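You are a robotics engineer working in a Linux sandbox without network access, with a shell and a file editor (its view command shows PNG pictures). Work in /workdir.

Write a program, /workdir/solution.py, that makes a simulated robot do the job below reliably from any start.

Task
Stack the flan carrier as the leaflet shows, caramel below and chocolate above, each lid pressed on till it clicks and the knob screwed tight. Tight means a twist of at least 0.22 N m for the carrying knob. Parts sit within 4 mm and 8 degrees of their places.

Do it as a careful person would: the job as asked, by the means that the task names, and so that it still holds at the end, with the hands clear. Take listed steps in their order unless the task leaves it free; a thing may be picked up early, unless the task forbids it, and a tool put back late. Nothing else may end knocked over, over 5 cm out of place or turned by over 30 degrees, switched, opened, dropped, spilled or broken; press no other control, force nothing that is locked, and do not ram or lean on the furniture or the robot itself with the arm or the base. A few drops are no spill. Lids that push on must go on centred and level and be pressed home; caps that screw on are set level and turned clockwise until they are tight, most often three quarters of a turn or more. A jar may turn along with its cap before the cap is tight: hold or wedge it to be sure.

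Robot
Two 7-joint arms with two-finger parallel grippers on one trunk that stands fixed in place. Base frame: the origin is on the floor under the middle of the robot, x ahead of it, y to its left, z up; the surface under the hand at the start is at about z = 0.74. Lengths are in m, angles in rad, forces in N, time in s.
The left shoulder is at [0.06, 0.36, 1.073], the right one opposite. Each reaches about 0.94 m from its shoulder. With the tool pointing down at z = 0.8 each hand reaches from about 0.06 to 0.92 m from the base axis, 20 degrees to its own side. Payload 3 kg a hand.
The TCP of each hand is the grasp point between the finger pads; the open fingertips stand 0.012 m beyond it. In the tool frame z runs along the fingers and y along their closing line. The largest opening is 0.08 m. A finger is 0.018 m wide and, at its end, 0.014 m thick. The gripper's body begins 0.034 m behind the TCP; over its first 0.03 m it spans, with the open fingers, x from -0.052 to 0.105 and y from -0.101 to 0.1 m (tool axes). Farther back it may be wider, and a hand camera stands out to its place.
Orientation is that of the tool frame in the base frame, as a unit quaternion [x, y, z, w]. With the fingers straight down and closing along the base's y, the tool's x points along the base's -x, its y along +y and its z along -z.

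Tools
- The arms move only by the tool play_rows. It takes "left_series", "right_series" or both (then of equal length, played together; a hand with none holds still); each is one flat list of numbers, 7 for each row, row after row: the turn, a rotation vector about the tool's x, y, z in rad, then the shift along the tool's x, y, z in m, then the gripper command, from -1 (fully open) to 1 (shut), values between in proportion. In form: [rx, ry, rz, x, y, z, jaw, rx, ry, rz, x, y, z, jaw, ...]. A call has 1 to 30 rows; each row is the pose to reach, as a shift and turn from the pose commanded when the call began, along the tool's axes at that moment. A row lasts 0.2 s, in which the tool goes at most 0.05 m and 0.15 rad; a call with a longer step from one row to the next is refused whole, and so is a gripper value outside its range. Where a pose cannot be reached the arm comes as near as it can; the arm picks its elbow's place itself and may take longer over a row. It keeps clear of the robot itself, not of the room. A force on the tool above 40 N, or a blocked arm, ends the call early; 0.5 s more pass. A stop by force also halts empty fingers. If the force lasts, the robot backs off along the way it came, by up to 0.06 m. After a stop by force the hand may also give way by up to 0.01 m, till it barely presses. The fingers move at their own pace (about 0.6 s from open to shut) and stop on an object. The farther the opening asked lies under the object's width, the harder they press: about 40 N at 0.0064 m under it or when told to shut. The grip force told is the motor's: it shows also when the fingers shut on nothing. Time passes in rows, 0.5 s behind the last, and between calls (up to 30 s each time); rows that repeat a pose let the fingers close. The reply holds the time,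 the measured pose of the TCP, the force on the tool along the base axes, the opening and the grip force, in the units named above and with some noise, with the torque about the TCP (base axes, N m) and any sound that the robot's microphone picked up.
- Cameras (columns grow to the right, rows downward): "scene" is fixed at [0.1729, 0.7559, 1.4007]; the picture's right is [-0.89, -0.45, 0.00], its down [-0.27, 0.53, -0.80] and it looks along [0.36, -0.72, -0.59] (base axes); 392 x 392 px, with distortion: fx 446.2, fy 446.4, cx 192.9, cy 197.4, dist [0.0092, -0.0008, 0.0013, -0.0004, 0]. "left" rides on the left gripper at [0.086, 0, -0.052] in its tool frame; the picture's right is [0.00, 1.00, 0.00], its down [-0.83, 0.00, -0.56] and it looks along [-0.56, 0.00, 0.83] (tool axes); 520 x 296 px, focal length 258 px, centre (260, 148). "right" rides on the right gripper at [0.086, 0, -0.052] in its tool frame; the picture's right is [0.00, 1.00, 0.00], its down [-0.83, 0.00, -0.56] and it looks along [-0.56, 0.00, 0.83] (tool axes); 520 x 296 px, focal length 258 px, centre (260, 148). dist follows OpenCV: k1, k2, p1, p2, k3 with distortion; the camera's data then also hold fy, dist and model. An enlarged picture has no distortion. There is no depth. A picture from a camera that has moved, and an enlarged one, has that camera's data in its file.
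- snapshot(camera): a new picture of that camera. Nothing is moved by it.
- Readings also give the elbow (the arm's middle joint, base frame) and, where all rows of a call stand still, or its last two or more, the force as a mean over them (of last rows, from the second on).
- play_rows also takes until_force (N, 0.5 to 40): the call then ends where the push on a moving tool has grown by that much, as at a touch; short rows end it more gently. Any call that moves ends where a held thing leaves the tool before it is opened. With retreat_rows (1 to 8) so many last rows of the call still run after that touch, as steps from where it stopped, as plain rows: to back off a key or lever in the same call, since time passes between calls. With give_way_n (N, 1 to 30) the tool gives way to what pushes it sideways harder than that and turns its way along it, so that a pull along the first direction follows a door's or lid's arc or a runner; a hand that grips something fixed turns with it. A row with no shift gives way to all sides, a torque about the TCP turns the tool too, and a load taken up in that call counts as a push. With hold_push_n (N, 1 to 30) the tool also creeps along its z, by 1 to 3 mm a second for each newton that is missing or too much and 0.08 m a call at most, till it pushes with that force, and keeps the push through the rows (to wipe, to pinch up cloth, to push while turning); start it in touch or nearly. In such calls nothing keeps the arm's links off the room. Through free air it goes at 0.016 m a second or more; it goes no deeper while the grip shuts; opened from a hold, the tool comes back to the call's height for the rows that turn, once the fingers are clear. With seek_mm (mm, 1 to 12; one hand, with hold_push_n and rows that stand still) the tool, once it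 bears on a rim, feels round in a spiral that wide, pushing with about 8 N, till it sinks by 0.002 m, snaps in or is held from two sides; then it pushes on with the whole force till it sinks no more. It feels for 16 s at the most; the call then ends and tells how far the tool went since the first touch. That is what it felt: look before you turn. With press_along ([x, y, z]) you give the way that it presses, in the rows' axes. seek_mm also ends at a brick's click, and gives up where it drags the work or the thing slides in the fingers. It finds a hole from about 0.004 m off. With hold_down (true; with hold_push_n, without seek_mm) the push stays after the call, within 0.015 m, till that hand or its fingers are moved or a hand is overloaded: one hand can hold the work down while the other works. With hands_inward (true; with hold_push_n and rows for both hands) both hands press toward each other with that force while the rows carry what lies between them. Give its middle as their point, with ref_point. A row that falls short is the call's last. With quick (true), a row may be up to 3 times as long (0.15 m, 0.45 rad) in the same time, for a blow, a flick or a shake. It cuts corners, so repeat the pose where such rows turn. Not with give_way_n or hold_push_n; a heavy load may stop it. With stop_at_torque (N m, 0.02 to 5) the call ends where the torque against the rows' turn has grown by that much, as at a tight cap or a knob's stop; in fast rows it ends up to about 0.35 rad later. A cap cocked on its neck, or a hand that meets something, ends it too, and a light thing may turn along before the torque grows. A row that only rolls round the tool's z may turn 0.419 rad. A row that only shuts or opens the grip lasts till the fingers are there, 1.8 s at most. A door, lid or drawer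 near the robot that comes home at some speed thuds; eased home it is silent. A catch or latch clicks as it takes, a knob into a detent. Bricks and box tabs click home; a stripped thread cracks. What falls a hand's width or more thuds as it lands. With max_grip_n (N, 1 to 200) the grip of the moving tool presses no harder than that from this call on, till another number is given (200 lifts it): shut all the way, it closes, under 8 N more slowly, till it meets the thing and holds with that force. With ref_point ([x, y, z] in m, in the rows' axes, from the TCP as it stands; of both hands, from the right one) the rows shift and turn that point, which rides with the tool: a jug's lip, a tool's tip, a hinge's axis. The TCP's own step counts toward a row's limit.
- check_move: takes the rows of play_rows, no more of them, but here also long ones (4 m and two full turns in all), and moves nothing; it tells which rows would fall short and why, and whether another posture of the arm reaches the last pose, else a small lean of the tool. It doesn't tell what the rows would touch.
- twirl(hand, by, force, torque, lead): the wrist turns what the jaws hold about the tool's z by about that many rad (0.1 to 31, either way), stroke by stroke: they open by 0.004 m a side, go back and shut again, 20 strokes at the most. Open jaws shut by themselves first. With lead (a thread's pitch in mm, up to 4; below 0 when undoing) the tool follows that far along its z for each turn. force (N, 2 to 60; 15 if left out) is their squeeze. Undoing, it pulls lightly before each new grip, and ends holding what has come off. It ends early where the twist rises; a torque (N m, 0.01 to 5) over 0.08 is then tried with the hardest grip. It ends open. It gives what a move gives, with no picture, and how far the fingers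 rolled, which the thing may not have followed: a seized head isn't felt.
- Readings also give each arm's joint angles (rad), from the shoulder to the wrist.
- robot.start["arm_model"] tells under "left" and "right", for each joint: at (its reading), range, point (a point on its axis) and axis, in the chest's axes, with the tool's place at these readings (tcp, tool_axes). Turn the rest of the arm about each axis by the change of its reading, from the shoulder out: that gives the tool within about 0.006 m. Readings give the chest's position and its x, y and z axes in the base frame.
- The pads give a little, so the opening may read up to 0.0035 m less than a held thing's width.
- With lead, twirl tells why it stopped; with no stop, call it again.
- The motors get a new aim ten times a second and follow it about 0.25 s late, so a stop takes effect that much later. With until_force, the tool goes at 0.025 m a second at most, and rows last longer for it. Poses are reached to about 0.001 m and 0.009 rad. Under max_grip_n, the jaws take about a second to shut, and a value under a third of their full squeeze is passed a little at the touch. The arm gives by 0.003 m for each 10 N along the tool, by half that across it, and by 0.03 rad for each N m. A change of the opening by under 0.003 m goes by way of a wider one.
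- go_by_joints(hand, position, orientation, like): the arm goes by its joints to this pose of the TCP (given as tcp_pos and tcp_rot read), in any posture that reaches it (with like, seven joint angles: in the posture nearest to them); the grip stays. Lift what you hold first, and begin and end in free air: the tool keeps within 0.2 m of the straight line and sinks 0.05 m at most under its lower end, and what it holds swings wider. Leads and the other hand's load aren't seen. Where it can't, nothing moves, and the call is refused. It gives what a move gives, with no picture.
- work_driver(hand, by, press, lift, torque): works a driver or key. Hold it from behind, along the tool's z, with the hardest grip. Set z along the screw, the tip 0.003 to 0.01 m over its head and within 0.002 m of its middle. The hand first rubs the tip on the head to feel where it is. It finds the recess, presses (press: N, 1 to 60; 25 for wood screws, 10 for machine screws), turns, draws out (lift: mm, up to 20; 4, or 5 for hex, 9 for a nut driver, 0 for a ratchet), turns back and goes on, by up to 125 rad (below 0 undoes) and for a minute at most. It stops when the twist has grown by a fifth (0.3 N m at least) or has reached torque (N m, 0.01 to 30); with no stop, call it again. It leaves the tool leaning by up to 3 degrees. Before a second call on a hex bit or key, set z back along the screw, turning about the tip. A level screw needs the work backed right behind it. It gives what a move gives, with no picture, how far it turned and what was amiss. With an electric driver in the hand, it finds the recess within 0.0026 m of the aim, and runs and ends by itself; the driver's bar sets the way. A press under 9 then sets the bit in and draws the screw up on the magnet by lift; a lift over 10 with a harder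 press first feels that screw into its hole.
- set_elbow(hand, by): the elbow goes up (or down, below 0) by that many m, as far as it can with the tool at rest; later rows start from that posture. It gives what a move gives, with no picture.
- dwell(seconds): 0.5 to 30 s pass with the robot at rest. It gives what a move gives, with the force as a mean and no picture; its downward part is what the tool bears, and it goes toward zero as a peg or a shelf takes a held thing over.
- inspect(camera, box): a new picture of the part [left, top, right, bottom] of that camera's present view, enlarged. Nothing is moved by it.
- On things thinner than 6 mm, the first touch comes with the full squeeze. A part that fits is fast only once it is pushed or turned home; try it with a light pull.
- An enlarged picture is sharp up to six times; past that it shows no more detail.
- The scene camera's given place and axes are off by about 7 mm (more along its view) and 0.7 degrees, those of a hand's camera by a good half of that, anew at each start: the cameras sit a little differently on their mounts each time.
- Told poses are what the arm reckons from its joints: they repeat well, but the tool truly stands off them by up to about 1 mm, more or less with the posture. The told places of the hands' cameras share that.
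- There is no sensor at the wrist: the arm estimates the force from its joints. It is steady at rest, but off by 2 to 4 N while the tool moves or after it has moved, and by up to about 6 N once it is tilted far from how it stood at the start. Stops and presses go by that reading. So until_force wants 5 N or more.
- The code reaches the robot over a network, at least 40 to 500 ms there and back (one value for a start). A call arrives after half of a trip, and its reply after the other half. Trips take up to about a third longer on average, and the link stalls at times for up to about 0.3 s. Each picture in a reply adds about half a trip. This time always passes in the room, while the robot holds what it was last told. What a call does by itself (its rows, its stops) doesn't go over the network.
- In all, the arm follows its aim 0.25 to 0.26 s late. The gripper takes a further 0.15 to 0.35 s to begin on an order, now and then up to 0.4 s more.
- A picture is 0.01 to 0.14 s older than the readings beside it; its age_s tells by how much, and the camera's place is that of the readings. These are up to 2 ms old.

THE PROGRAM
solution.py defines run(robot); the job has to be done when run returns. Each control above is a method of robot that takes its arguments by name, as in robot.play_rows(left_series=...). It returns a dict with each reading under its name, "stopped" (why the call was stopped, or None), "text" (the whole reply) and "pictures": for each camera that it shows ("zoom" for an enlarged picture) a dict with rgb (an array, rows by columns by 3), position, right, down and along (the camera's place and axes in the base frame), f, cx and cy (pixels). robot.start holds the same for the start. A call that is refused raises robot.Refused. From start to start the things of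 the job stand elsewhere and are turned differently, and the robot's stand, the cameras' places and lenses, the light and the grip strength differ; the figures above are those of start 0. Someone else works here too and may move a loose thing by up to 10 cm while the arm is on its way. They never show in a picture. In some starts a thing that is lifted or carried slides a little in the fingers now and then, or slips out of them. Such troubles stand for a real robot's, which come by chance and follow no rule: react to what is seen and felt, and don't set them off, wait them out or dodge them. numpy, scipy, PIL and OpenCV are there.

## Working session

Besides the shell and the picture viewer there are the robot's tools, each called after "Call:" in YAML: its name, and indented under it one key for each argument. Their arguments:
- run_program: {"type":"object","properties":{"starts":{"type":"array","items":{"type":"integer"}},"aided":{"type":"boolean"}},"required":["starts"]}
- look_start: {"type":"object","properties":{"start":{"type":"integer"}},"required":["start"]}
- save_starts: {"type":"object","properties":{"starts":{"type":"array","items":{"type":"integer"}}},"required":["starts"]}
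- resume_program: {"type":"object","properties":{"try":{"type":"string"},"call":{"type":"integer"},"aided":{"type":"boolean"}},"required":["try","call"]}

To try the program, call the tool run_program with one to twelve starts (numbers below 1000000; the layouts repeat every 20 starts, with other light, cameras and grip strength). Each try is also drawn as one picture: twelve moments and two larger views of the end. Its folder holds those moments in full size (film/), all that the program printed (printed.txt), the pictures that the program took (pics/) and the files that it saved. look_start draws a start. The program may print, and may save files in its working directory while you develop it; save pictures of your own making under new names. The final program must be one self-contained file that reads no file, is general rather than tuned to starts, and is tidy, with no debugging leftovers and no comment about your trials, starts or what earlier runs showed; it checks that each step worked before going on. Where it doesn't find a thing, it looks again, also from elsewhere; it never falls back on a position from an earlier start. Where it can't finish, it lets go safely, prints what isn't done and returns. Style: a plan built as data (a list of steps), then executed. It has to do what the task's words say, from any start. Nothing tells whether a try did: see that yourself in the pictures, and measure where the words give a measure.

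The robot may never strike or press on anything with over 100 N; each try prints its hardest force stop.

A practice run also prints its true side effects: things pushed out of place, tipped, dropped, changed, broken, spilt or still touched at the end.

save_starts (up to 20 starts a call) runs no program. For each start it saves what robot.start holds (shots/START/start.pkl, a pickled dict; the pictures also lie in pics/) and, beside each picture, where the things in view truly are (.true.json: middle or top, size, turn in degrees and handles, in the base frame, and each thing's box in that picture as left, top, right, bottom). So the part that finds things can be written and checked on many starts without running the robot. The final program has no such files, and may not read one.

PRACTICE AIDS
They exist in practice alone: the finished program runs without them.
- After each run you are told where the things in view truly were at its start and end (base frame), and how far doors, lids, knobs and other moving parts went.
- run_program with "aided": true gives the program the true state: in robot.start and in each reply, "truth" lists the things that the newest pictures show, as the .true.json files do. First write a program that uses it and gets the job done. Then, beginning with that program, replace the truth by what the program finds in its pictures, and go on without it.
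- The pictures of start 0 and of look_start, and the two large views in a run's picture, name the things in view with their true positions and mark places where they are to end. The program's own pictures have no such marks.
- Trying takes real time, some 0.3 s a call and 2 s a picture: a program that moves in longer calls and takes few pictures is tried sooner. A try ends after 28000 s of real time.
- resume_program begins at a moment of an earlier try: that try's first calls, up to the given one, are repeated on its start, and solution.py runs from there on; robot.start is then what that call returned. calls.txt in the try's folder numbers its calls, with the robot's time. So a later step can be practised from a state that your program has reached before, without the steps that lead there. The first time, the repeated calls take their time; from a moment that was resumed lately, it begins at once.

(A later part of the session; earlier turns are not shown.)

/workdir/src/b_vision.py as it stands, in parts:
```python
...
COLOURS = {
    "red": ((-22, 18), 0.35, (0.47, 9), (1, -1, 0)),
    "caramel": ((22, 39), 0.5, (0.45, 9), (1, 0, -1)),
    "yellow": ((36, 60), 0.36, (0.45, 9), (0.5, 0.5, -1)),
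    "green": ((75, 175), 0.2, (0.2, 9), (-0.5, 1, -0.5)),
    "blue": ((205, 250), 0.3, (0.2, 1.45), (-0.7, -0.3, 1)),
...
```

```bash
cd /workdir && cat src/c_arm.py src/d_scene.py
```

```text
# ---------------------------------------------------------------- the arms

@dataclass(frozen=True, eq=False)
class Pose:
    """A place of the TCP. At yaw 0 the camera is on the robot's side; tilt is about the closing line."""
    pos: np.ndarray
    yaw: float = 0.0
    tilt: float = 0.0

    @property
    def rot(self):
        return spin(self.yaw) @ turn([0.0, self.tilt, 0.0]) @ DOWN

    def at(self, z):
        return replace(self, pos=at_height(self.pos, z))

    def raised(self, by):
        return self.at(self.pos[2] + by)

    def toward(self, goal, step, swing=0.12):
        """Even steps from here to a goal."""
        shift, yaw, tilt = goal.pos - self.pos, goal.yaw - self.yaw, goal.tilt - self.tilt
        count = math.ceil(max(np.linalg.norm(shift) / step, math.hypot(yaw, tilt) / swing, 1))
        return [Pose(self.pos + shift * share, self.yaw + yaw * share, self.tilt + tilt * share)
                for share in np.arange(1, count + 1) / count]


def clearance(poses, points, opening, load=None):
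    """The least distance between the points and the hand, with its load, in any of the poses."""
    boxes = [((-0.024, -0.102, -0.1), (0.024, 0.102, -0.034)),
             ((-0.052, -0.02, -0.09), (0.112, 0.02, -0.034)),
             ((-0.06, -0.06, -0.28), (0.06, 0.06, -0.1)),
             ((-0.011, -opening / 2 - 0.024, -0.034), (0.011, opening / 2 + 0.024, -0.008)),
             ((-0.009, -opening / 2 - 0.014, -0.008), (0.009, opening / 2 + 0.014, 0.012))]
    if load:
        boxes.append(((-load.radius, -load.radius, 0.0), (load.radius, load.radius, load.grip_height)))
    least = 0.05
    for pose in poses:
        local = (points[(np.abs(points - pose.pos)[:, :2] < 0.2).all(1)] - pose.pos) @ pose.rot
        for low, high in boxes if len(local) else ():
            outside = np.maximum(low - local, local - high)
            depth = np.minimum(outside.max(1), 0)
            least = min(least, (np.linalg.norm(outside.clip(0), axis=1) + depth).min())
    return least


class Arm:
    """One arm with its gripper and camera. held is the gripped part where it now is."""

    def __init__(self, robot, side):
        self.robot, self.side = robot, side
        self.sign = 1 if side == "left" else -1
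        self.shoulder = np.add(robot.start["chest position"], [0.06, 0.36 * self.sign, 0.0])
        self.lens = Lens()
        self.jaw = -1.0
        self.held = None
        self.lean = 0.0
        self.heard = ""
        self.read(robot.start)
        eye, axes = camera_of(robot.start["pictures"][side])
        self.mount = axes @ (self.pos - eye), axes @ self.rot

    def place(self, pos, rot):
        if self.held:
            self.held = self.held.follow(Part(FINGER, self.pos, self.rot), Part(FINGER, pos, rot))
        self.pos, self.rot = pos, rot

    def read(self, reply):
        self.place(np.array(reply[self.side + "_tcp_pos"], float),
                   Rotation.from_quat(reply[self.side + "_tcp_rot"]).as_matrix())
        self.force = np.array(reply[self.side + "_contact_force"], float)  #D
        self.joints = reply[self.side + "_joint angles"]
        self.twist = reply[self.side + "_torque"][2]
        self.width = reply[self.side + "_gripper_width"]
        self.heard += "".join(line for line in reply["text"].splitlines() if line.startswith("heard"))
        trace(self, reply)  #D
        return reply

    def azimuth(self, point):
        return math.atan2(point[1] - self.shoulder[1], point[0] - self.shoulder[0])

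    def unwound(self, yaw, point):
        """The yaw counted as the wrist, whose range is lopsided, has to take it."""
        middle = self.azimuth(point) - self.sign * rad(45)
        return middle + wrap(yaw - middle)

    @property
    def pose(self):
        yaw = self.unwound(math.atan2(-self.rot[0, 1], self.rot[1, 1]), self.pos)
        return Pose(self.pos, yaw, math.asin(-self.rot[:, 2] @ heading(yaw)))

    def reaches(self, pose):
        axis = pose.rot[:, 2]
        wrist = pose.pos - 0.207 * axis - self.shoulder
        stretch = math.hypot(wrist @ axis, np.linalg.norm(np.cross(wrist, axis)) - 0.088)
        twist = pose.yaw - self.azimuth(pose.pos) + self.sign * rad(45)
        return 0.27 < stretch < 0.708 and abs(twist) < rad(152)

    def pose_for(self, point, yaw):
        """The pose, at a yaw, that puts the underside of the held part at a point."""
        pose = Pose(point, yaw, self.lean)
        return replace(pose, pos=point - pose.rot @ self.rot.T @ (self.held.pos - self.pos))

    def play(self, poses, **options):
        """Plays one row for each pose."""
        rows = []
        for pose in poses:
            rows += [*Rotation.from_matrix(self.rot.T @ pose.rot).as_rotvec(),
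                     *self.rot.T @ (pose.pos - self.pos), self.jaw]
        return self.play_rows(rows, **options)

    def play_rows(self, rows, **options):
        reply = self.read(self.robot.play_rows(
            **{self.side + "_series": [float(value) for value in rows]}, **options))
        if self.held and self.width < self.held.kind.grip_width - 0.007:
            lost, self.held = self.held, None
            raise Trouble(f"the {lost.kind.name} slipped out of the fingers")
        return reply

    def stay(self, rows=1, **options):
        return self.play_rows([0, 0, 0, 0, 0, 0, self.jaw] * rows, **options)

    def move(self, *goals, step=0.04, rest=1, **options):
        """Goes through the goals in straight lines and rests for some rows; returns the last reply."""
        route = [self.pose]
        for goal in goals:
            route += route[-1].toward(goal, step)
        route = route[1:] + route[-1:] * rest
        for first in range(0, len(route), 25):
            reply = self.play(route[first:first + 25], **options)
            if reply["stopped"]:
                break
        return reply

    def go(self, *goals):
        """Moves through free air, and checks that the hand has arrived."""
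        stopped = self.move(*goals, rest=2)["stopped"]
        if not stopped and np.linalg.norm(self.pos - goals[-1].pos) > 0.01:
            self.move(self.pose.at(max(self.pos[2], goals[-1].pos[2])), goals[-1], rest=2)
        if np.linalg.norm(self.pos - goals[-1].pos) > 0.01:
            raise FellShort(f"the {self.side} hand did not get where it was sent")

    @property
    def elbow_is_out(self):
        """An elbow that has drifted sideways winds the shoulder up to its stop."""
        return abs(self.joints[2]) > 0.6

    def raise_elbow(self):
        log("elbow", self.side, self.joints)  #D
        self.read(self.robot.set_elbow(hand=self.side, by=0.3))

    def settle(self, goal):
        """Works off what a move has left over."""
        for share in (0.9, 0.7, 0.7):
            if gap(self.pos, goal.pos) < 0.0004:
                break
            self.move(replace(goal, pos=self.pos + share * (goal.pos - self.pos)), step=0.003)

    def feel(self, *goals, step=0.005, expected=0.0):
        """Moves slowly through the goals, or to a touch; tells whether it touched.

        A stop farther than expected from the end counts as a touch only if it repeats.
        """
        for _ in range(5):
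            before = self.pos
            if not self.move(*goals, step=step, until_force=6)["stopped"]:
                return False
            goals = goals[-1:]
            if (np.linalg.norm(self.pos - before) < 0.003
                    or np.linalg.norm(self.pos - goals[0].pos) < expected):
                break
            self.move(self.pose.raised(0.001))
        return True

    def set_opening(self, width):
        self.jaw = float(np.clip(1 - width / 0.04, -1, 1))

    def shut(self, **options):
        self.set_opening(0)
        self.stay(2, **options)

    def let_go(self, margin=0.012):
        self.held = None
        self.set_opening(self.width + margin)
        self.stay(2)

    def snapshot(self):
        """A picture, and where the fingers stand in it. The camera's place also tells the hand's."""
        picture = traced(self.robot.snapshot(camera=self.side))["pictures"][self.side]
        eye, axes = camera_of(picture)
        self.place(eye + self.mount[0] @ axes, axes.T @ self.mount[1])
        upright = self.rot @ DOWN
        fingers = [Part(FINGER, self.pos + self.rot @ [0, y * (self.width / 2 + 0.007), 0.013], upright)
                   for y in (-1, 1)]
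        return picture, self.lens, fingers

    def look(self):
        return View(*self.snapshot())

# ---------------------------------------------------------------- the stack

@dataclass(frozen=True)
class Step:
    """One step of the leaflet: what is done with which part, and where (height over the table, rack, ring)."""
    action: str
    kind: Kind
    height: float
    tier: Optional[int] = None
    ring: Optional[int] = None


@dataclass(frozen=True, eq=False)
class Stack:
    """The base, the steps that have put parts on it, and how its two racks are turned."""
    base: Part
    yaws: tuple
    steps: tuple = ()

    def plus(self, step):
        return replace(self, steps=(*self.steps, step))

    def turned(self, tier, yaw):
        return replace(self, yaws=(*self.yaws[:tier], wrap(yaw), *self.yaws[tier + 1:]))

    def under(self, rack, tier):
        """The stack moved and turned so that one of its racks is the given one."""
        return replace(self.turned(tier, rack.yaw), base=Part(BASE, at_height(rack.pos, TABLE)))

    def place_of(self, step):
        yaw = self.yaws[step.tier or 0]
        pos = at_height(self.base.pos, TABLE + step.height)
        if step.ring is not None:
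            pos += RING_OFFSET * heading(yaw + step.ring * TAU / 3)
        return Part(step.kind, pos, spin(yaw))

    @cached_property
    def parts(self):
        return [self.base, *map(self.place_of, self.steps)]

    @property
    def top_tier(self):
        return max((step.tier for step in self.steps if step.tier is not None), default=None)

    def showing(self, tier):
        """A rack and what shows on it: its lids, and the cups that have none yet."""
        uppermost = {step.ring: step for step in self.steps if step.tier == tier}
        return [self.place_of(step) for step in uppermost.values()]

    def fit_tier(self, tier, view, others=(), freedom="xyc"):
        """One rack, with what it carries, as a view shows it."""
        rack, *riders = self.showing(tier)
        return fit(rack, [view], freedom, (0.008, 0.005, 0.003), riders, [*others, *self.parts])

    def measured(self, view, others=(), span=0.0):
        """The stack as a view shows it within span of its place, or None. The top rack may have spun."""
        tier = self.top_tier
        if tier is None:
            guesses = [self.base, *(plate_matches([view], self.base.pos, span) if span else ())]
            base = best(fit(guess, [view], others=[*others, *self.parts]) for guess in guesses)
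            log("base", base, self.base)  #D
            return replace(self, base=base) if base.score > 0.5 else None
        known, *riders = self.showing(tier)
        even = len(riders) % 3 == 0 and len({rider.kind for rider in riders}) < 2
        rack = best(self.under(replace(guess, rot=spin(guess.yaw + third * TAU / 3)), tier)
                    .fit_tier(tier, view, others)
                    for guess in (known, *rack_matches(known, view, riders, span))
                    for third in range(1 if even else 3))
        stack = self.under(rack, tier)
        base = best(fit(guess, [view], others=[*others, *stack.parts]) for guess in (self.base, stack.base))
        log("tier", tier, rack, known, base, self.base)  #D
        if rack.score < 0.5 or base.score < 0.3 or gap(base.pos, rack.pos) > 0.005:
            return None
        return replace(stack, base=base)

    def found(self, view, others=()):
        """Like measured, but searches round about too: someone may have moved the base."""
        return self.measured(view, others) or self.measured(view, others, 0.15)

    def with_lower_rack(self, view):
        """The stack with its lower rack measured by what shows of it under the upper one."""
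        rack = best(self.turned(0, self.yaws[0] + rad(angle)).fit_tier(0, view, freedom="c")
                    for angle in (0, 15, -15, 30, -30, 45, -45, 60))
        log("lower", rack, self.showing(0)[0])  #D
        return self.turned(0, rack.yaw) if rack.score > 0.5 else self

    def shows(self, step, view):
        """Whether a view shows a step's part at its place, and all others in its rack at theirs."""
        in_ring = step.ring is not None
        for place in self.showing(step.tier)[1:] if in_ring else [self.place_of(step)]:
            others = [part for part in self.parts if np.linalg.norm(part.pos - place.pos) > 0.001]
            seen = fit(place, [view], "xy" if in_ring else "z", (0.005, 0.003), others=others)
            if not convincing(seen, view, others) or np.linalg.norm(seen.pos - place.pos) > 0.006:
                return False
        return True


# ---------------------------------------------------------------- the table

# Survey stations as (x, y, tilt). Each gives two pictures from side by side.
STATIONS = {"left": ((0.42, 0.42, 12), (0.42, 0.06, 12), (0.62, 0.06, -8), (0.62, 0.42, -8)),
            "right": ((0.42, -0.2, 12), (0.62, -0.2, -8))}
# Viewpoints on the stack as (turn of the hand, way back from the rod, height over the top rack).
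OVERLOOKS = ((0, 0.035, 0.19), (50, 0.035, 0.19), (-50, 0.035, 0.19),
             (0, 0.07, 0.3), (70, 0.07, 0.3), (-70, 0.07, 0.3))
SURVEY_HEIGHT = 1.12
HOVER = TABLE + 0.14


def surface(part):
    """Points on a part's upper rims, for keeping clear of it."""
    points = [centre + circle(outer, 16) + z * UP
              for centre, outer, _, low, high in solids(part.kind, True)
              for z in np.arange(high, low, -0.012)]
    return part.pos + np.concatenate(points) @ part.rot.T


class Scene:
    """What is known of the table: loose parts, the stack, and other things."""

    def __init__(self, robot):
        self.arms = [Arm(robot, "left"), Arm(robot, "right")]
        self.loose = []
        self.stack = None
        self.cloud = np.zeros((0, 3))
        self.spots = []
        self.facing = math.pi

    # ------------------------------------------------------------ moving about

    def obstacles(self, without=None):
        parts = [*self.stack.parts, *self.loose] if self.stack else []
        return np.concatenate([self.cloud] + [surface(part) for part in parts if part is not without])

    def park(self, arm):
        home = Pose(np.array([0.52, 0.56 * arm.sign, SURVEY_HEIGHT]))
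        if np.linalg.norm(arm.pos - home.pos) > 0.03:
            self.cross(arm, home)

    def travel(self, arm, goal):
        """Takes a hand to a goal once the other one is out of the way; if it falls short, by way of home."""
        for other in self.arms:
            if other is not arm:
                self.park(other)
        try:
            self.cross(arm, goal)
        except FellShort:
            log("fell short", arm.joints)  #D
            self.park(arm)
            self.cross(arm, goal)

    def cross(self, arm, goal):
        """Goes up, across and down, at the lowest height that is clear."""
        here, points = arm.pose, self.obstacles()
        load = arm.held.kind if arm.held else None
        for z in np.arange(HOVER, 1.2, 0.03):
            start, end = here.at(max(z, here.pos[2])), goal.at(max(z, goal.pos[2]))
            if clearance([start, *start.toward(end, 0.015)], points, 0.08, load) > 0.03:
                break
        else:
            start, end = here.at(SURVEY_HEIGHT), goal.at(SURVEY_HEIGHT)
        if arm.elbow_is_out:
            arm.move(start)
            arm.raise_elbow()
        arm.go(start, end, goal)

    def overlook(self, arm, raised=False):
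        """Yields views of the whole stack from one side after another; raised skips the near ones."""
        yaw, top = arm.pose.yaw, TABLE + (0.09 if self.stack.top_tier else 0.028)
        for angle, back, up in OVERLOOKS[3 * raised:]:
            pose = Pose(at_height(self.stack.base.pos, top + up) - back * heading(yaw + rad(angle)),
                        yaw + rad(angle))
            if arm.reaches(pose):
                self.travel(arm, pose)
                yield arm.look()

    def find_stack(self, arm):
        """Looks at the stack from above and measures it; returns the view that showed it."""
        for view in self.overlook(arm, raised=bool(arm.held)):
            stack = self.stack.found(view, [arm.held] if arm.held else [])
            if stack:
                self.stack = stack
                return view
        raise Trouble("the base was not found")

    # ------------------------------------------------------------ loose parts

    def survey(self):
        """Looks over the table with both hands, calibrates their cameras and maps it."""
        pairs, views = [], []
        for arm in self.arms:
            arm.go(arm.pose.at(SURVEY_HEIGHT))
        for arm in self.arms[::-1]:
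            shots = []
            for x, y, tilt in STATIONS[arm.side]:
                for side in (0.035, -0.035):
                    self.travel(arm, Pose(np.array([x, y + side, SURVEY_HEIGHT]), 0.0, rad(tilt)))
                    shots.append(arm.snapshot())
            count = len(shots)
            for yaw, z in ((0, 0.99), (75, 0.93), (-75, 0.93)):
                self.travel(arm, Pose(np.array([0.48, 0.04 + 0.16 * arm.sign, z]), rad(yaw)))
                shots.append(arm.snapshot())
            arm.lens.balance([shot[0] for shot in shots])
            own = [View(*shot) for shot in shots]
            pairs += zip(own[0:count:2], own[1:count:2])
            views += own
        calibrate([arm.lens for arm in self.arms], [group for _, group in gather(views, LOOSE)])
        base = best(fit(guess, views) for guess in plate_matches(views, (0.6, 0.1), 0.35))
        found = [part for part, _ in gather(views, LOOSE) if gap(part.pos, base.pos) > BASE.radius]
        for kind in LOOSE:
            self.loose += [part for part in found if part.kind is kind and part.score > 0.25][:kind.count]
        cloud = standing(np.concatenate([stereo(*pair) for pair in pairs]))
        for part in (base, *self.loose):
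            cloud = cloud[(np.linalg.norm((cloud - part.pos)[:, :2], axis=1) > part.kind.radius + 0.018)
                          | (cloud[:, 2] > TABLE + part.kind.height + 0.03)]
        self.cloud = cloud
        self.face_leaflet(base)
        self.stack = Stack(base, (self.facing, self.facing))
        sure = [part.pos for part in self.loose if part.score > 0.8]
        self.spots = [(a + 2 * b) / 3 for a in sure for b in sure]
        report(self)  #D

    def face_leaflet(self, base):
        """Takes the reader's side of the carrier from the plane of the leaflet behind it."""
        x, y, z = (self.cloud - base.pos).T
        plane = np.stack([np.ones_like(y), y, z], 1)
        within = (x > 0.1) & (x < 0.45) & (np.abs(y) < 0.17) & (z > 0.06)
        if within.sum() > 100:
            slope = least_squares(lambda k: plane[within] @ k - x[within], [0.2, 0.0, 0.5],
                                  loss="cauchy", f_scale=0.005).x[1]
            self.facing = math.pi - math.atan(slope)

    def notice(self, view, others=()):
        """Brings the list of loose parts up to date; returns those that the view shows."""
        hiding = [*self.stack.parts, *others, *view.fingers]
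        seen = [part for kind in LOOSE for part in detect(view, kind)
                if not any(hits(other, view.eye, (part.middle - view.eye)[None], whole=True)[0]
                           for other in hiding)]
        seen = [part for part in seen
                if not any(other.score > part.score and overlap(other, part) for other in seen)]
        for part in seen:
            same = [other for other in self.loose if overlap(other, part)]
            if all(other.kind is part.kind or other.score < part.score for other in same):
                if not any(other.kind is part.kind for other in same): log("   new", part)  #D
                earlier = max((other.score for other in same if other.kind is part.kind), default=0)
                self.loose = [other for other in self.loose if other not in same]
                self.loose.append(replace(part, score=part.score + earlier))
        return seen

    def search(self, kind, near):
        """Looks for a part from one viewpoint after another, beginning near a place."""
        grid = [np.array([x, y, 0.0]) for x in (0.36, 0.54, 0.72) for y in (-0.3, -0.08, 0.14, 0.36, 0.55)]
        points = [near + [-0.06, 0, 0]] + sorted(grid, key=lambda point: gap(point, near))
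        for z, yaw in ((1.04, 0), (0.99, 70), (0.99, -70)):
            for point in points:
                pose = Pose(at_height(point, z), rad(yaw), rad(12))
                arm = min(self.arms, key=lambda arm: gap(arm.shoulder, point))
                if arm.reaches(pose) and clearance([pose], self.obstacles(), 0.08) > 0.03:
                    self.travel(arm, pose)
                    self.notice(arm.look())
                    if self.candidates(kind):
                        return
        raise Trouble(f"no {kind.name} was found")

    def candidates(self, kind):
        """The known parts of a kind that a hand can get at, the surest first."""
        return sorted((part for part in self.loose
                       if part.kind is kind and any(grips(arm, part) for arm in self.arms)),
                      key=lambda part: -part.score)

    def choose_grip(self, part, placers, tried):
        """The arm and pose that take a part with most room, and rather none of the poses tried.

        placers are the arms that reach the part's place.
        """
        points = self.obstacles(without=part)
        points = points[np.linalg.norm((points - part.pos)[:, :2], axis=1) < 0.2]
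        options = []
        for arm in self.arms:
            for pose in grips(arm, part):
                room = clearance([pose.raised(by) for by in (0, 0.025, 0.05, 0.08, 0.12)],
                                 points, opening_for(part.kind))
                cost = (-min(room, 0.02) - 4 * min(room, 0.007) + 0.04 * abs(pose.tilt)
                        + 0.002 * abs(pose.yaw - arm.azimuth(part.pos))
                        + 0.01 * gap(arm.shoulder, part.pos)
                        + 0.015 * (arm not in placers or pose.tilt != 0)
                        + 0.01 * sum(gap(old.pos, pose.pos) < 0.02 and abs(old.yaw - pose.yaw) < rad(35)
                                     for old in tried))
                options.append((cost, room, arm, pose))
        _, room, arm, pose = min(options, key=lambda option: option[0])
        log("grip", arm.side, part, f"yaw {math.degrees(pose.yaw):.0f} tilt {math.degrees(pose.tilt):.0f} room {room:.3f}")  #D
        return arm, pose

    def free_spot(self, arm, placers):
        """A pose that stands the hand's load on a free spot from which a placer can take it."""
        kind, points = arm.held.kind, self.obstacles()

        def merit(spot):
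            room = np.linalg.norm((points - spot)[:, :2], axis=1).min() - kind.radius
            near = min(gap(placer.shoulder, spot) for placer in placers)
            return min(room, 0.03) - 0.03 * gap(spot, arm.pos) - max(near - 0.75, 0) - (room < 0.005)

        for spot in sorted(self.spots, key=merit, reverse=True):
            for yaw in (0, 30, -30, 60, -60, 90, -90):
                pose = arm.pose_for(spot, arm.pose.yaw + rad(yaw))
                if arm.reaches(pose) and clearance([pose.raised(by) for by in (0, 0.04, 0.08, 0.12)],
                                                   points, opening_for(kind)) > 0.008:
                    return pose
        raise Trouble("there is no free spot on the table")


def overlap(a, b):
    return gap(a.pos, b.pos) < max(a.kind.radius, b.kind.radius, 0.02)


def opening_for(kind):
    return min(kind.grip_width + 0.02, 0.08)


def grips(arm, part):
    """The poses in which an arm can grip a part: upright, or leaning out to reach farther."""
    point = part.pos + part.kind.grip_height * UP
    azimuth = arm.azimuth(point)
    poses = [Pose(point, azimuth + rad(yaw)) for yaw in range(-195, 196, 15)]
    if not any(arm.reaches(pose) for pose in poses):
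        poses = [Pose(point + 0.009 * math.sin(rad(tilt)) * UP, azimuth + rad(yaw + side), rad(tilt) * lean)
                 for tilt in (6, 12, 18, 24, 30) for side in (-40, -20, 0, 20, 40)
                 for yaw, lean in ((0, -1), (-180 * arm.sign, 1))]
    return [pose for pose in poses if arm.reaches(pose) and arm.reaches(pose.at(HOVER))]
```

```bash
cd /workdir && cat src/e_job.py dev/debug.py dev/build.py
```

```text
# ---------------------------------------------------------------- the job

ROD_TOP = TABLE + BASE.height
LOWEST_OVER_ROD = ROD_TOP - 0.029
PROBES = ((0, 0), (0.0015, 0), (-0.0015, 0), (0, 0.0015), (0, -0.0015), (0.003, 0), (-0.003, 0))

PLAN = [
    Step("thread", SHORT, 0.008),
    Step("thread", RACK, 0.028, 0),
    *[Step("seat", CARAMEL, 0.012, 0, ring) for ring in range(3)],
    *[Step("press", YELLOW, 0.0455, 0, ring) for ring in range(3)],
    Step("align", RACK, 0.028, 0),
    Step("thread", LONG, 0.05),
    Step("thread", RACK, 0.09, 1),
    *[Step("seat", CHOCOLATE, 0.074, 1, ring) for ring in range(3)],
    *[Step("press", RED, 0.1075, 1, ring) for ring in range(3)],
    Step("thread", WASHER, 0.112),
    Step("align", RACK, 0.09, 1),
    Step("screw", KNOB, 0.12),
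    Step("tighten", KNOB, 0.12),
]


def level_freedom(kind):
    return "xyc" if kind is RACK else "xy"


class Job:
    """Carries out the steps of the plan."""

    def __init__(self, robot):
        self.robot = robot
        self.scene = Scene(robot)
        self.last_seen = np.array([0.6, 0.1, TABLE])

    # ------------------------------------------------------------ taking parts

    def pick(self, kind, placers):
        """Grips a part of a kind, looking for it again on the way; returns the arm."""
        scene, tried = self.scene, []
        for _ in range(8):
            if not scene.candidates(kind):
                scene.search(kind, self.last_seen)
            part = scene.candidates(kind)[0]
            self.last_seen = part.pos
            arm, grip = scene.choose_grip(part, placers, tried)
            tried.append(grip)
            arm.set_opening(opening_for(kind))
            scene.travel(arm, grip.at(HOVER))
            view = arm.look()
            scene.loose.remove(part)
            seen = fit(part, [view], level_freedom(kind), others=[*scene.stack.parts, *scene.loose])
            log("hover", seen, part)  #D
            rivals = [other for other in scene.notice(view) if other.kind is not kind and overlap(other, seen)]
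            if not convincing(seen, view) or best([seen, *rivals]).score > seen.score + 0.1:
                continue
            scene.loose = [other for other in scene.loose if not overlap(other, seen)]
            grip = replace(grip, pos=grip.pos + seen.pos - part.pos)
            if self.close_on(arm, seen, grip):
                return arm
            arm.go(arm.pose.at(HOVER))
            scene.loose.append(seen)
        raise Trouble(f"no {kind.name} could be gripped")

    def close_on(self, arm, part, grip):
        """Lowers the fingers round a part, shuts them and measures how it sits in them."""
        kind = part.kind
        if arm.feel(grip.at(HOVER - 0.01), grip) and arm.pos[2] > grip.pos[2] + 0.002:
            log("blocked", arm.pos)  #D
            return False
        seen = fit(part, [arm.look()], level_freedom(kind))
        log("level", seen, part)  #D
        if seen.score < 0.3:
            return False
        arm.settle(replace(grip, pos=grip.pos + seen.pos - part.pos))
        arm.shut()
        if not -0.0045 < arm.width - kind.grip_width < 0.002:
            log("width", arm.width)  #D
            arm.let_go(0.02)
            return False
        held = fit(seen, [arm.look()], level_freedom(kind), (0.003, 0.0012))
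        arm.held, arm.lean = held if held.score > 0.3 else seen, grip.tilt
        log("held", held, seen, in_tool(arm), arm.width)  #D
        return True

    def set_down(self, arm, placers):
        """Stands the held part on a free spot of the table."""
        scene = self.scene
        for _ in range(3):
            pose = scene.free_spot(arm, placers)
            scene.travel(arm, pose.at(HOVER))
            view = arm.look()
            scene.notice(view, [arm.held])
            if gap(scene.free_spot(arm, placers).pos, pose.pos) < 0.01:
                break
        if not arm.feel(pose.raised(0.008), expected=0.006):
            arm.feel(pose.raised(-0.003), step=0.0015, expected=0.012)
        part = replace(arm.held, pos=at_height(arm.held.pos, TABLE), rot=spin(arm.held.yaw), score=20.0)
        arm.let_go()
        scene.loose.append(part)
        arm.go(arm.pose.at(HOVER))
        log("down", part)  #D

    def nearest_arm(self, point):
        return min(self.scene.arms, key=lambda arm: gap(arm.shoulder, point))

    def fetch(self, step):
        """Returns an arm that holds the step's part upright and can reach its place."""
        arms = self.scene.arms
        place = self.scene.stack.place_of(step).pos
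        placers = [arm for arm in arms if gap(arm.shoulder, place) < 0.76] or [self.nearest_arm(place)]
        for _ in range(4):
            arm = next((arm for arm in arms if arm.held), None) or self.pick(step.kind, placers)
            if arm in placers and arm.lean == 0:
                return arm
            self.set_down(arm, placers)
        raise Trouble(f"the {step.kind.name} could not be brought within reach")

    # ------------------------------------------------------------ finding the place

    def goal_yaw(self, tier):
        """The lower rack is to face the reader as in the leaflet, the upper one to match the lower."""
        return self.scene.stack.yaws[0] if tier else self.scene.facing

    def yaw_for(self, arm, step):
        """How the hand is turned at a place: rings in line, and the rod clear of hand and camera."""
        place = self.scene.stack.place_of(step)
        easiest = arm.azimuth(place.pos) / 2
        if step.kind is RACK:
            return easiest + wrap(arm.pose.yaw + self.goal_yaw(step.tier) - arm.held.yaw - easiest, TAU / 3)
        if step.ring is None:
            return easiest
        outward = place.yaw + step.ring * TAU / 3
        return min((wrap(outward + rad(angle)) for angle in (144, -144, 32, -32)),
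                   key=lambda yaw: abs(yaw - easiest))

    def check_load(self, arm, view):
        """Measures the held part again; tells whether it still sits as it was gripped."""
        held = arm.held
        now = fit(held, [view], level_freedom(held.kind), (0.005, 0.002, 0.0012))
        log("load", now, held, f"was {held.score:.2f}", arm.width)  #D
        if now.score < 0.5 * held.score or gap(now.pos, held.pos) > 0.002:
            return False
        arm.held = now
        return True

    def hover(self, arm, step, height):
        """Brings the load to a height over its place, and measures both there."""
        scene = self.scene
        for _ in range(5):
            place = scene.stack.place_of(step)
            pose = arm.pose_for(at_height(place.pos, height), self.yaw_for(arm, step))
            if not arm.reaches(pose):
                raise Trouble(f"the {arm.side} hand no longer reaches the place")
            scene.travel(arm, pose)
            view = arm.look()
            if not self.check_load(arm, view):
                self.set_down(arm, [arm])
                raise Trouble(f"the {step.kind.name} slid in the fingers")
            stack = scene.stack.measured(view, [arm.held])
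            if not stack:
                scene.find_stack(arm)
                continue
            scene.stack = stack
            if gap(stack.place_of(step).pos, place.pos) < 0.006:
                return view
        raise Trouble("the base could not be measured")

    def insert(self, arm, step, point, mouth, end, needed):
        """Lowers the load's underside at a point from the mouth's height to the end's.

        It has to get below the needed height; if it lands on the rim, it tries beside it.
        """
        yaw = self.yaw_for(arm, step)
        for ahead, aside in PROBES:
            aim = point + spin(yaw) @ [ahead, aside, 0]
            above = arm.pose_for(at_height(aim, mouth + 0.005), yaw)
            if arm.feel(above):
                log("touched above", arm.pos, above.pos)  #D
                break
            arm.settle(above)
            arm.feel(above.raised(end - mouth - 0.005), step=0.002, expected=min(needed - end, 0.006))
            log("insert", (ahead, aside), ((arm.held.pos - at_height(point, end)) * 1000).round(1), arm.force)  #D
            if arm.held.pos[2] < needed:
                return
            arm.move(arm.pose.at(above.pos[2]))
        raise Trouble(f"the {step.kind.name} would not go on")

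    def leave(self, arm, step):
        """Lets go, rises clear of the stack, and books the part once it is seen at its place."""
        scene = self.scene
        arm.let_go()
        for view in scene.overlook(arm):
            stack = scene.stack.plus(step).found(view)
            if stack and stack.shows(step, view):
                scene.stack = stack
                return
        raise Trouble(f"the {step.kind.name} is not at its place")

    # ------------------------------------------------------------ the actions

    def thread(self, step):
        """Slips a part over the rod and lets it down as far as the hand can follow."""
        scene, arm = self.scene, self.fetch(step)
        self.hover(arm, step, ROD_TOP + 0.025)
        end = max(TABLE + step.height + 0.001, LOWEST_OVER_ROD - (arm.pos[2] - arm.held.pos[2]))
        self.insert(arm, step, scene.stack.base.pos, ROD_TOP, end, ROD_TOP - 0.012)
        view = arm.look()
        stack = scene.stack.measured(view, [arm.held])
        if not stack or gap(stack.base.pos, arm.held.pos) > 0.005:
            raise Trouble(f"the {step.kind.name} is not on the rod")
        scene.stack = stack.turned(step.tier, arm.held.yaw) if step.kind is RACK else stack
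        self.leave(arm, step)

    def seat(self, step):
        """Hangs a cup in its ring."""
        arm, z = self.fetch(step), TABLE + step.height
        self.hover(arm, step, z + 0.085)
        self.insert(arm, step, self.scene.stack.place_of(step).pos, z + 0.02, z - 0.005, z + 0.005)
        self.leave(arm, step)

    def press(self, step):
        """Sets a lid on the middle of its cup and presses till it clicks."""
        arm, z = self.fetch(step), TABLE + step.height
        view = self.hover(arm, step, z + 0.055)
        stack = self.scene.stack
        cup = next(stack.place_of(other) for other in stack.steps
                   if (other.action, other.tier, other.ring) == ("seat", step.tier, step.ring))
        seen = fit(cup, [view], reaches=(0.003, 0.0012), others=[arm.held, *stack.parts])
        log("cup", seen, cup)  #D
        arm.heard = ""
        self.insert(arm, step, (seen if seen.score > 0.4 else cup).pos, z + 0.008, z - 0.005, z + 0.0045)
        for force in (10, 15, 20, 25, None):
            if arm.heard.rfind("snap") > arm.heard.rfind("pop"):
                break
            if force is None:
                raise Trouble(f"the {step.kind.name} did not click")
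            arm.move(arm.pose.raised(-0.006), step=0.0007, until_force=force)
            log("press", force, round((arm.held.pos[2] - z) * 1000, 1), arm.heard)  #D
        self.leave(arm, step)

    def align(self, step):
        """Turns a rack, which spins freely on the rod, till its cups are in line."""
        scene = self.scene
        arm = self.nearest_arm(scene.stack.base.pos)
        for _ in range(4):
            view = scene.find_stack(arm)
            if step.tier:
                scene.stack = scene.stack.with_lower_rack(view)
            off = wrap(self.goal_yaw(step.tier) - scene.stack.yaws[step.tier], TAU / 3)
            log("off", round(math.degrees(off), 1))  #D
            if abs(off) < rad(2):
                return
            self.swing(arm, step.tier, off + math.copysign(rad(1), off))
        raise Trouble("the rack would not stay in line")

    def swing(self, arm, tier, angle):
        """Leads a lid round the rod by an angle, with its handle loose between the fingers."""
        scene, stack = self.scene, self.scene.stack
        lid = min((step for step in stack.steps if (step.action, step.tier) == ("press", tier)),
                  key=lambda step: gap(arm.shoulder, stack.place_of(step).pos))
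        fork = Pose(stack.place_of(lid).pos + (lid.kind.grip_height + 0.002) * UP, self.yaw_for(arm, lid))
        arm.set_opening(lid.kind.grip_width + 0.016)
        scene.travel(arm, fork.raised(0.035))
        if not arm.feel(fork):
            arm.settle(fork)
            arm.set_opening(lid.kind.grip_width + 0.0015)
            arm.stay(2)
            axis = stack.base.pos
            arm.play([Pose(axis + spin(turned) @ (fork.pos - axis), fork.yaw + turned)
                      for turned in [*np.linspace(0, angle, 4 + int(abs(angle) / 0.045)), angle]],
                     until_force=10)
            scene.stack = stack.turned(tier, stack.yaws[tier] + arm.pose.yaw - fork.yaw)
        arm.let_go()

    def screw(self, step):
        """Sets the knob on the thread and starts it."""
        scene, arm = self.scene, self.fetch(step)
        self.hover(arm, step, ROD_TOP + 0.025)
        self.insert(arm, step, scene.stack.base.pos, ROD_TOP, TABLE + step.height, ROD_TOP - 0.006)
        scene.stack = replace(scene.stack.plus(step), base=Part(BASE, at_height(arm.held.pos, TABLE)))
        arm.held = None
        rolled = 0.0
        for _ in range(8):
            reply = arm.read(self.robot.twirl(hand=arm.side, by=float(np.clip(42 - rolled, 4, 25)),
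                                              force=20, torque=0.3, lead=1.25))
            rolled += reply["fingers rolled"]
            log("twirl", rolled, reply["stopped"], arm.pos)  #D
            if reply["stopped"] and rolled > 30:
                break
        arm.let_go(0.004)

    def tighten(self, step):
        """Turns the knob on till the pads slip on it, pressing down so that the base stays put."""
        scene = self.scene
        axis = scene.stack.base.pos
        arm = min(scene.arms, key=lambda arm: gap(arm.pos, axis))
        arm.go(Pose(at_height(arm.pos, TABLE + step.height + KNOB.grip_height), arm.azimuth(axis) / 2 + 0.4))
        idle = np.mean([self.roll(arm) for _ in range(5)])
        arm.shut(max_grip_n=28)
        arm.feel(arm.pose.raised(-0.005), step=0.001, expected=0.006)
        push = {"hold_push_n": 8, "hold_down": True}
        arm.stay(5, **push)
        twists = [self.roll(arm, **push) - idle for _ in range(8)]
        log("twists", np.round(twists, 2), round(idle, 2), arm.pos, arm.width)  #D
        arm.let_go(0.02)
        if np.mean(twists[-5:]) < 0.28:
            raise Trouble("the knob did not get tight")

    @staticmethod
    def roll(arm, **options):
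        """Rolls the hand a little clockwise; returns the twist against it."""
        arm.play_rows([0, 0, 0.025, 0, 0, 0, arm.jaw] + [0, 0, 0.05, 0, 0, 0, arm.jaw] * 3, **options)
        return arm.twist

    # ------------------------------------------------------------ running the plan

    def carry_out(self, step):
        """Does one step, beginning it afresh after a mishap."""
        for attempts_left in range(5, -1, -1):
            log("==", step.action, step.kind.name, step.ring)  #D
            try:
                return getattr(self, step.action)(step)
            except (Trouble, self.robot.Refused) as trouble:
                print(f"{step.action} {step.kind.name}: {trouble}")
                log("TROUBLE", trouble)  #D
                if not attempts_left:
                    raise

    def finish(self):
        """Puts down what is still held and takes both hands away."""
        scene = self.scene
        if scene.stack and len(scene.stack.steps) > 17:  #D
            scene.stack.with_lower_rack(scene.find_stack(min(scene.arms, key=lambda arm: gap(arm.pos, scene.stack.base.pos))))  #D
        for arm in scene.arms:
            try:
                if arm.held:
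                    self.set_down(arm, scene.arms)
                scene.park(arm)
            except (Trouble, self.robot.Refused) as trouble:
                print(f"Taking the {arm.side} hand away: {trouble}")


def run(robot):
    job, left = Job(robot), list(PLAN)
    try:
        job.scene.survey()
        while left:
            job.carry_out(left[0])
            left.pop(0)
    except (Trouble, robot.Refused) as trouble:
        print("Stopped:", trouble)
    job.finish()
    if left:
        print("Not done: " + ", ".join(f"{step.action} {step.kind.name}" for step in left))
    else:
        print("The carrier is stacked and its knob is tight.")
    summary(job)  #D

# ---- development aids
import time as _time
_T = {"truth": [], "t": 0.0, "calls": 0, "t0": _time.time()}
def _fmt(x):
    if isinstance(x, np.ndarray): return str(np.round(x, 4).tolist())
    return str(x)
def _true(p):
    best = None
    for t in _T["truth"]:
        c = np.array(t["centre"], float)
        if "rack" in t["name"] and "cup rack" in t["name"]: c = c + 0.012 * heading(rad(t["yaw"] + 90))
        w = {"base": "base", "short spacer": "short", "long spacer": "long", "rack": "rack", "caramel cup": "caramel", "chocolate cup": "chocolate", "yellow lid": "lid", "red lid": "lid", "washer": "washer", "knob": "knob"}[p.kind.name]
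        if w in t["name"] and gap(c, p.pos) < 0.015 and abs(t["foot_top_z"][0] - p.pos[2]) < 0.02:
            best = f" T({(p.pos[0]-c[0])*1e3:.1f},{(p.pos[1]-c[1])*1e3:.1f},{(p.pos[2]-t['foot_top_z'][0])*1e3:.1f})" + (f"y{t['yaw']}" if p.kind is RACK else "") + (f"tilt{t['tilt']}" if t["tilt"] else "")
    return best or ""
def log(*items):
    out, prev = [], None
    for x in items:
        if isinstance(x, Part):
            if prev is None:
                out.append(f"{x.kind.name}@{x.pos[0]:.4f},{x.pos[1]:.4f},{x.pos[2]:.4f} s{x.score:.2f}" + (f" y{math.degrees(wrap(x.yaw-math.pi, TAU/3)):.1f}" if x.kind is RACK else "") + _true(x)); prev = x
            else:
                d = (prev.pos - x.pos) * 1e3; out.append(f"d({d[0]:.1f},{d[1]:.1f},{d[2]:.1f})" + (f" dy{math.degrees(wrap(prev.yaw-x.yaw)):.1f}" if x.kind is RACK else "")); prev = None
        else: out.append(_fmt(x))
    out = [o.replace(",0.7400", "") for o in out]
    _T.setdefault("log", []).append(f"[{_T['calls']} {_T['t']:.0f} {_time.time()-_T['t0']:.0f}] " + " ".join(out))
    open("log.txt", "a").write(_T["log"][-1] + "\n")
def in_tool(arm): return (arm.rot.T @ (arm.held.pos - arm.pos) * 1e3).round(1)
def traced(reply):
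    _T["calls"] += 1
    if "truth" in reply and reply.get("pictures"): _T["truth"] = reply["truth"]
    return reply
def trace(arm, reply):
    if reply["t"] == 0: return
    _T["calls"] += 1; _T["t"] = reply["t"]
    extra = [l[:160] for l in reply["text"].split("\n") if l and not l.startswith(("stops so", "t:", "left_", "right_", "chest", "left joints", "right joints", "truth")) and "changed by as much as was asked" not in l]
    if extra: log("   !", arm.side, arm.pos, extra)
def report(scene):
    log("lens", [((a.lens.shift*1e3).round(1).tolist(), np.degrees(a.lens.twist).round(2).tolist()) for a in scene.arms], "facing", round(math.degrees(scene.facing), 1), "cloud", len(scene.cloud))
    log("base", scene.stack.base)
    log("loose", " ".join(f"{p.kind.name}@{p.pos[0]:.3f},{p.pos[1]:.3f}:{p.score:.1f}" for p in scene.loose))
    np.save("cloud.npy", scene.cloud)
def summary(job):
    log("end", [round(math.degrees(wrap(y - math.pi, TAU/3)),1) for y in job.scene.stack.yaws], f"real {_time.time()-_T['t0']:.0f}s cpu {_time.process_time():.0f}s")
import sys,glob,re
final='final' in sys.argv
text='\n'.join(open(f).read().rstrip('\n')+'\n\n' for f in sorted(glob.glob('/workdir/src/*.py'))).rstrip('\n')+'\n'
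if final:
    text=''.join(l for l in text.splitlines(True) if not l.rstrip().endswith('#D'))
    text=re.sub(r'traced\((self\.robot\.\w+\([^()]*\))\)',r'\1',text)
else: text+=open('/workdir/dev/debug.py').read()
open('/workdir/solution.py','w').write(text); compile(text,'solution.py','exec'); print(len(text.splitlines()),'lines')
```

```bash
cd /workdir && sed -i 's/"red": ((-22, 18), 0.35/"red": ((-40, 18), 0.3/; s/"green": ((75, 175), 0.2/"green": ((75, 195), 0.2/' src/b_vision.py && grep -n '"red"\|"green"' src/b_vision.py && python dev/t_st.py 2>&1 | tail -30 && python dev/build.py
```

```text
6:    "red": ((-40, 18), 0.3, (0.47, 9), (1, -1, 0)),
9:    "green": ((75, 195), 0.2, (0.2, 9), (-0.5, 1, -0.5)),
018_start19 109 [0.5863 0.0992 0.74  ] 0.75 [10.9, 0.0] 0.84 True [np.float32(0.99), np.float32(0.94)] 0.94 0.3s
018_start19 111 [0.5864 0.0995 0.74  ] 0.66 [112.4, 0.0] 0.91 True [np.float32(0.92), np.float32(0.58)] 0.78 0.3s
018_start1 158 [0.5662 0.1192 0.74  ] 0.54 [44.4, 0.0] 0.91 True [np.float32(0.99), np.float32(0.83)] 0.95 0.2s
018_start1 346 [0.57   0.1201 0.74  ] 0.67 [-5.0, -5.0] 0.87 True [np.float32(1.0), np.float32(0.9), np.float32(0.85)] 0.85 0.1s lower -6.5 0.64
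018_start2 352 [0.637  0.1789 0.74  ] 0.7 [-3.0, -14.0] 0.86 True [np.float32(1.0), np.float32(1.0), np.float32(0.87)] 0.87 0.2s lower -11.1 0.64
018_start2 367 [0.6377 0.1793 0.74  ] 0.7 [20.0, -11.8] 0.86 True [np.float32(1.0), np.float32(0.98), np.float32(0.67)] 0.83 0.2s lower -10.6 0.85
018_start2 396 [0.6392 0.1785 0.74  ] 0.61 [-11.0, -12.2] 0.92 True [np.float32(0.41), np.float32(0.98), np.float32(0.96)] 0.96 0.3s lower -10.5 0.55
018_start4 508 [0.7035 0.0311 0.74  ] 0.69 [0.0, -114.0] 0.83 True [np.float32(0.54), np.float32(0.99), np.float32(0.98)] 0.8 0.2s lower 0.3 0.79
018_start4 510 [0.7033 0.0308 0.74  ] 0.68 [-20.0, 5.9] 0.86 True [np.float32(0.98), np.float32(0.98), np.float32(0.9)] 0.83 0.2s lower 1.2 0.54
018_start2 187 [0.6374 0.1787 0.74  ] 0.6 [-11.7, 0.0] 0.82 True [np.float32(1.0), np.float32(0.99), np.float32(0.97)] 0.97 0.2s
018_start2 150 [0.639  0.1794 0.74  ] 0.7 [-0.8, 0.0] 0.7 True [np.float32(0.95), np.float32(0.85), np.float32(0.81)] 0.95 0.4s
1501 lines
```

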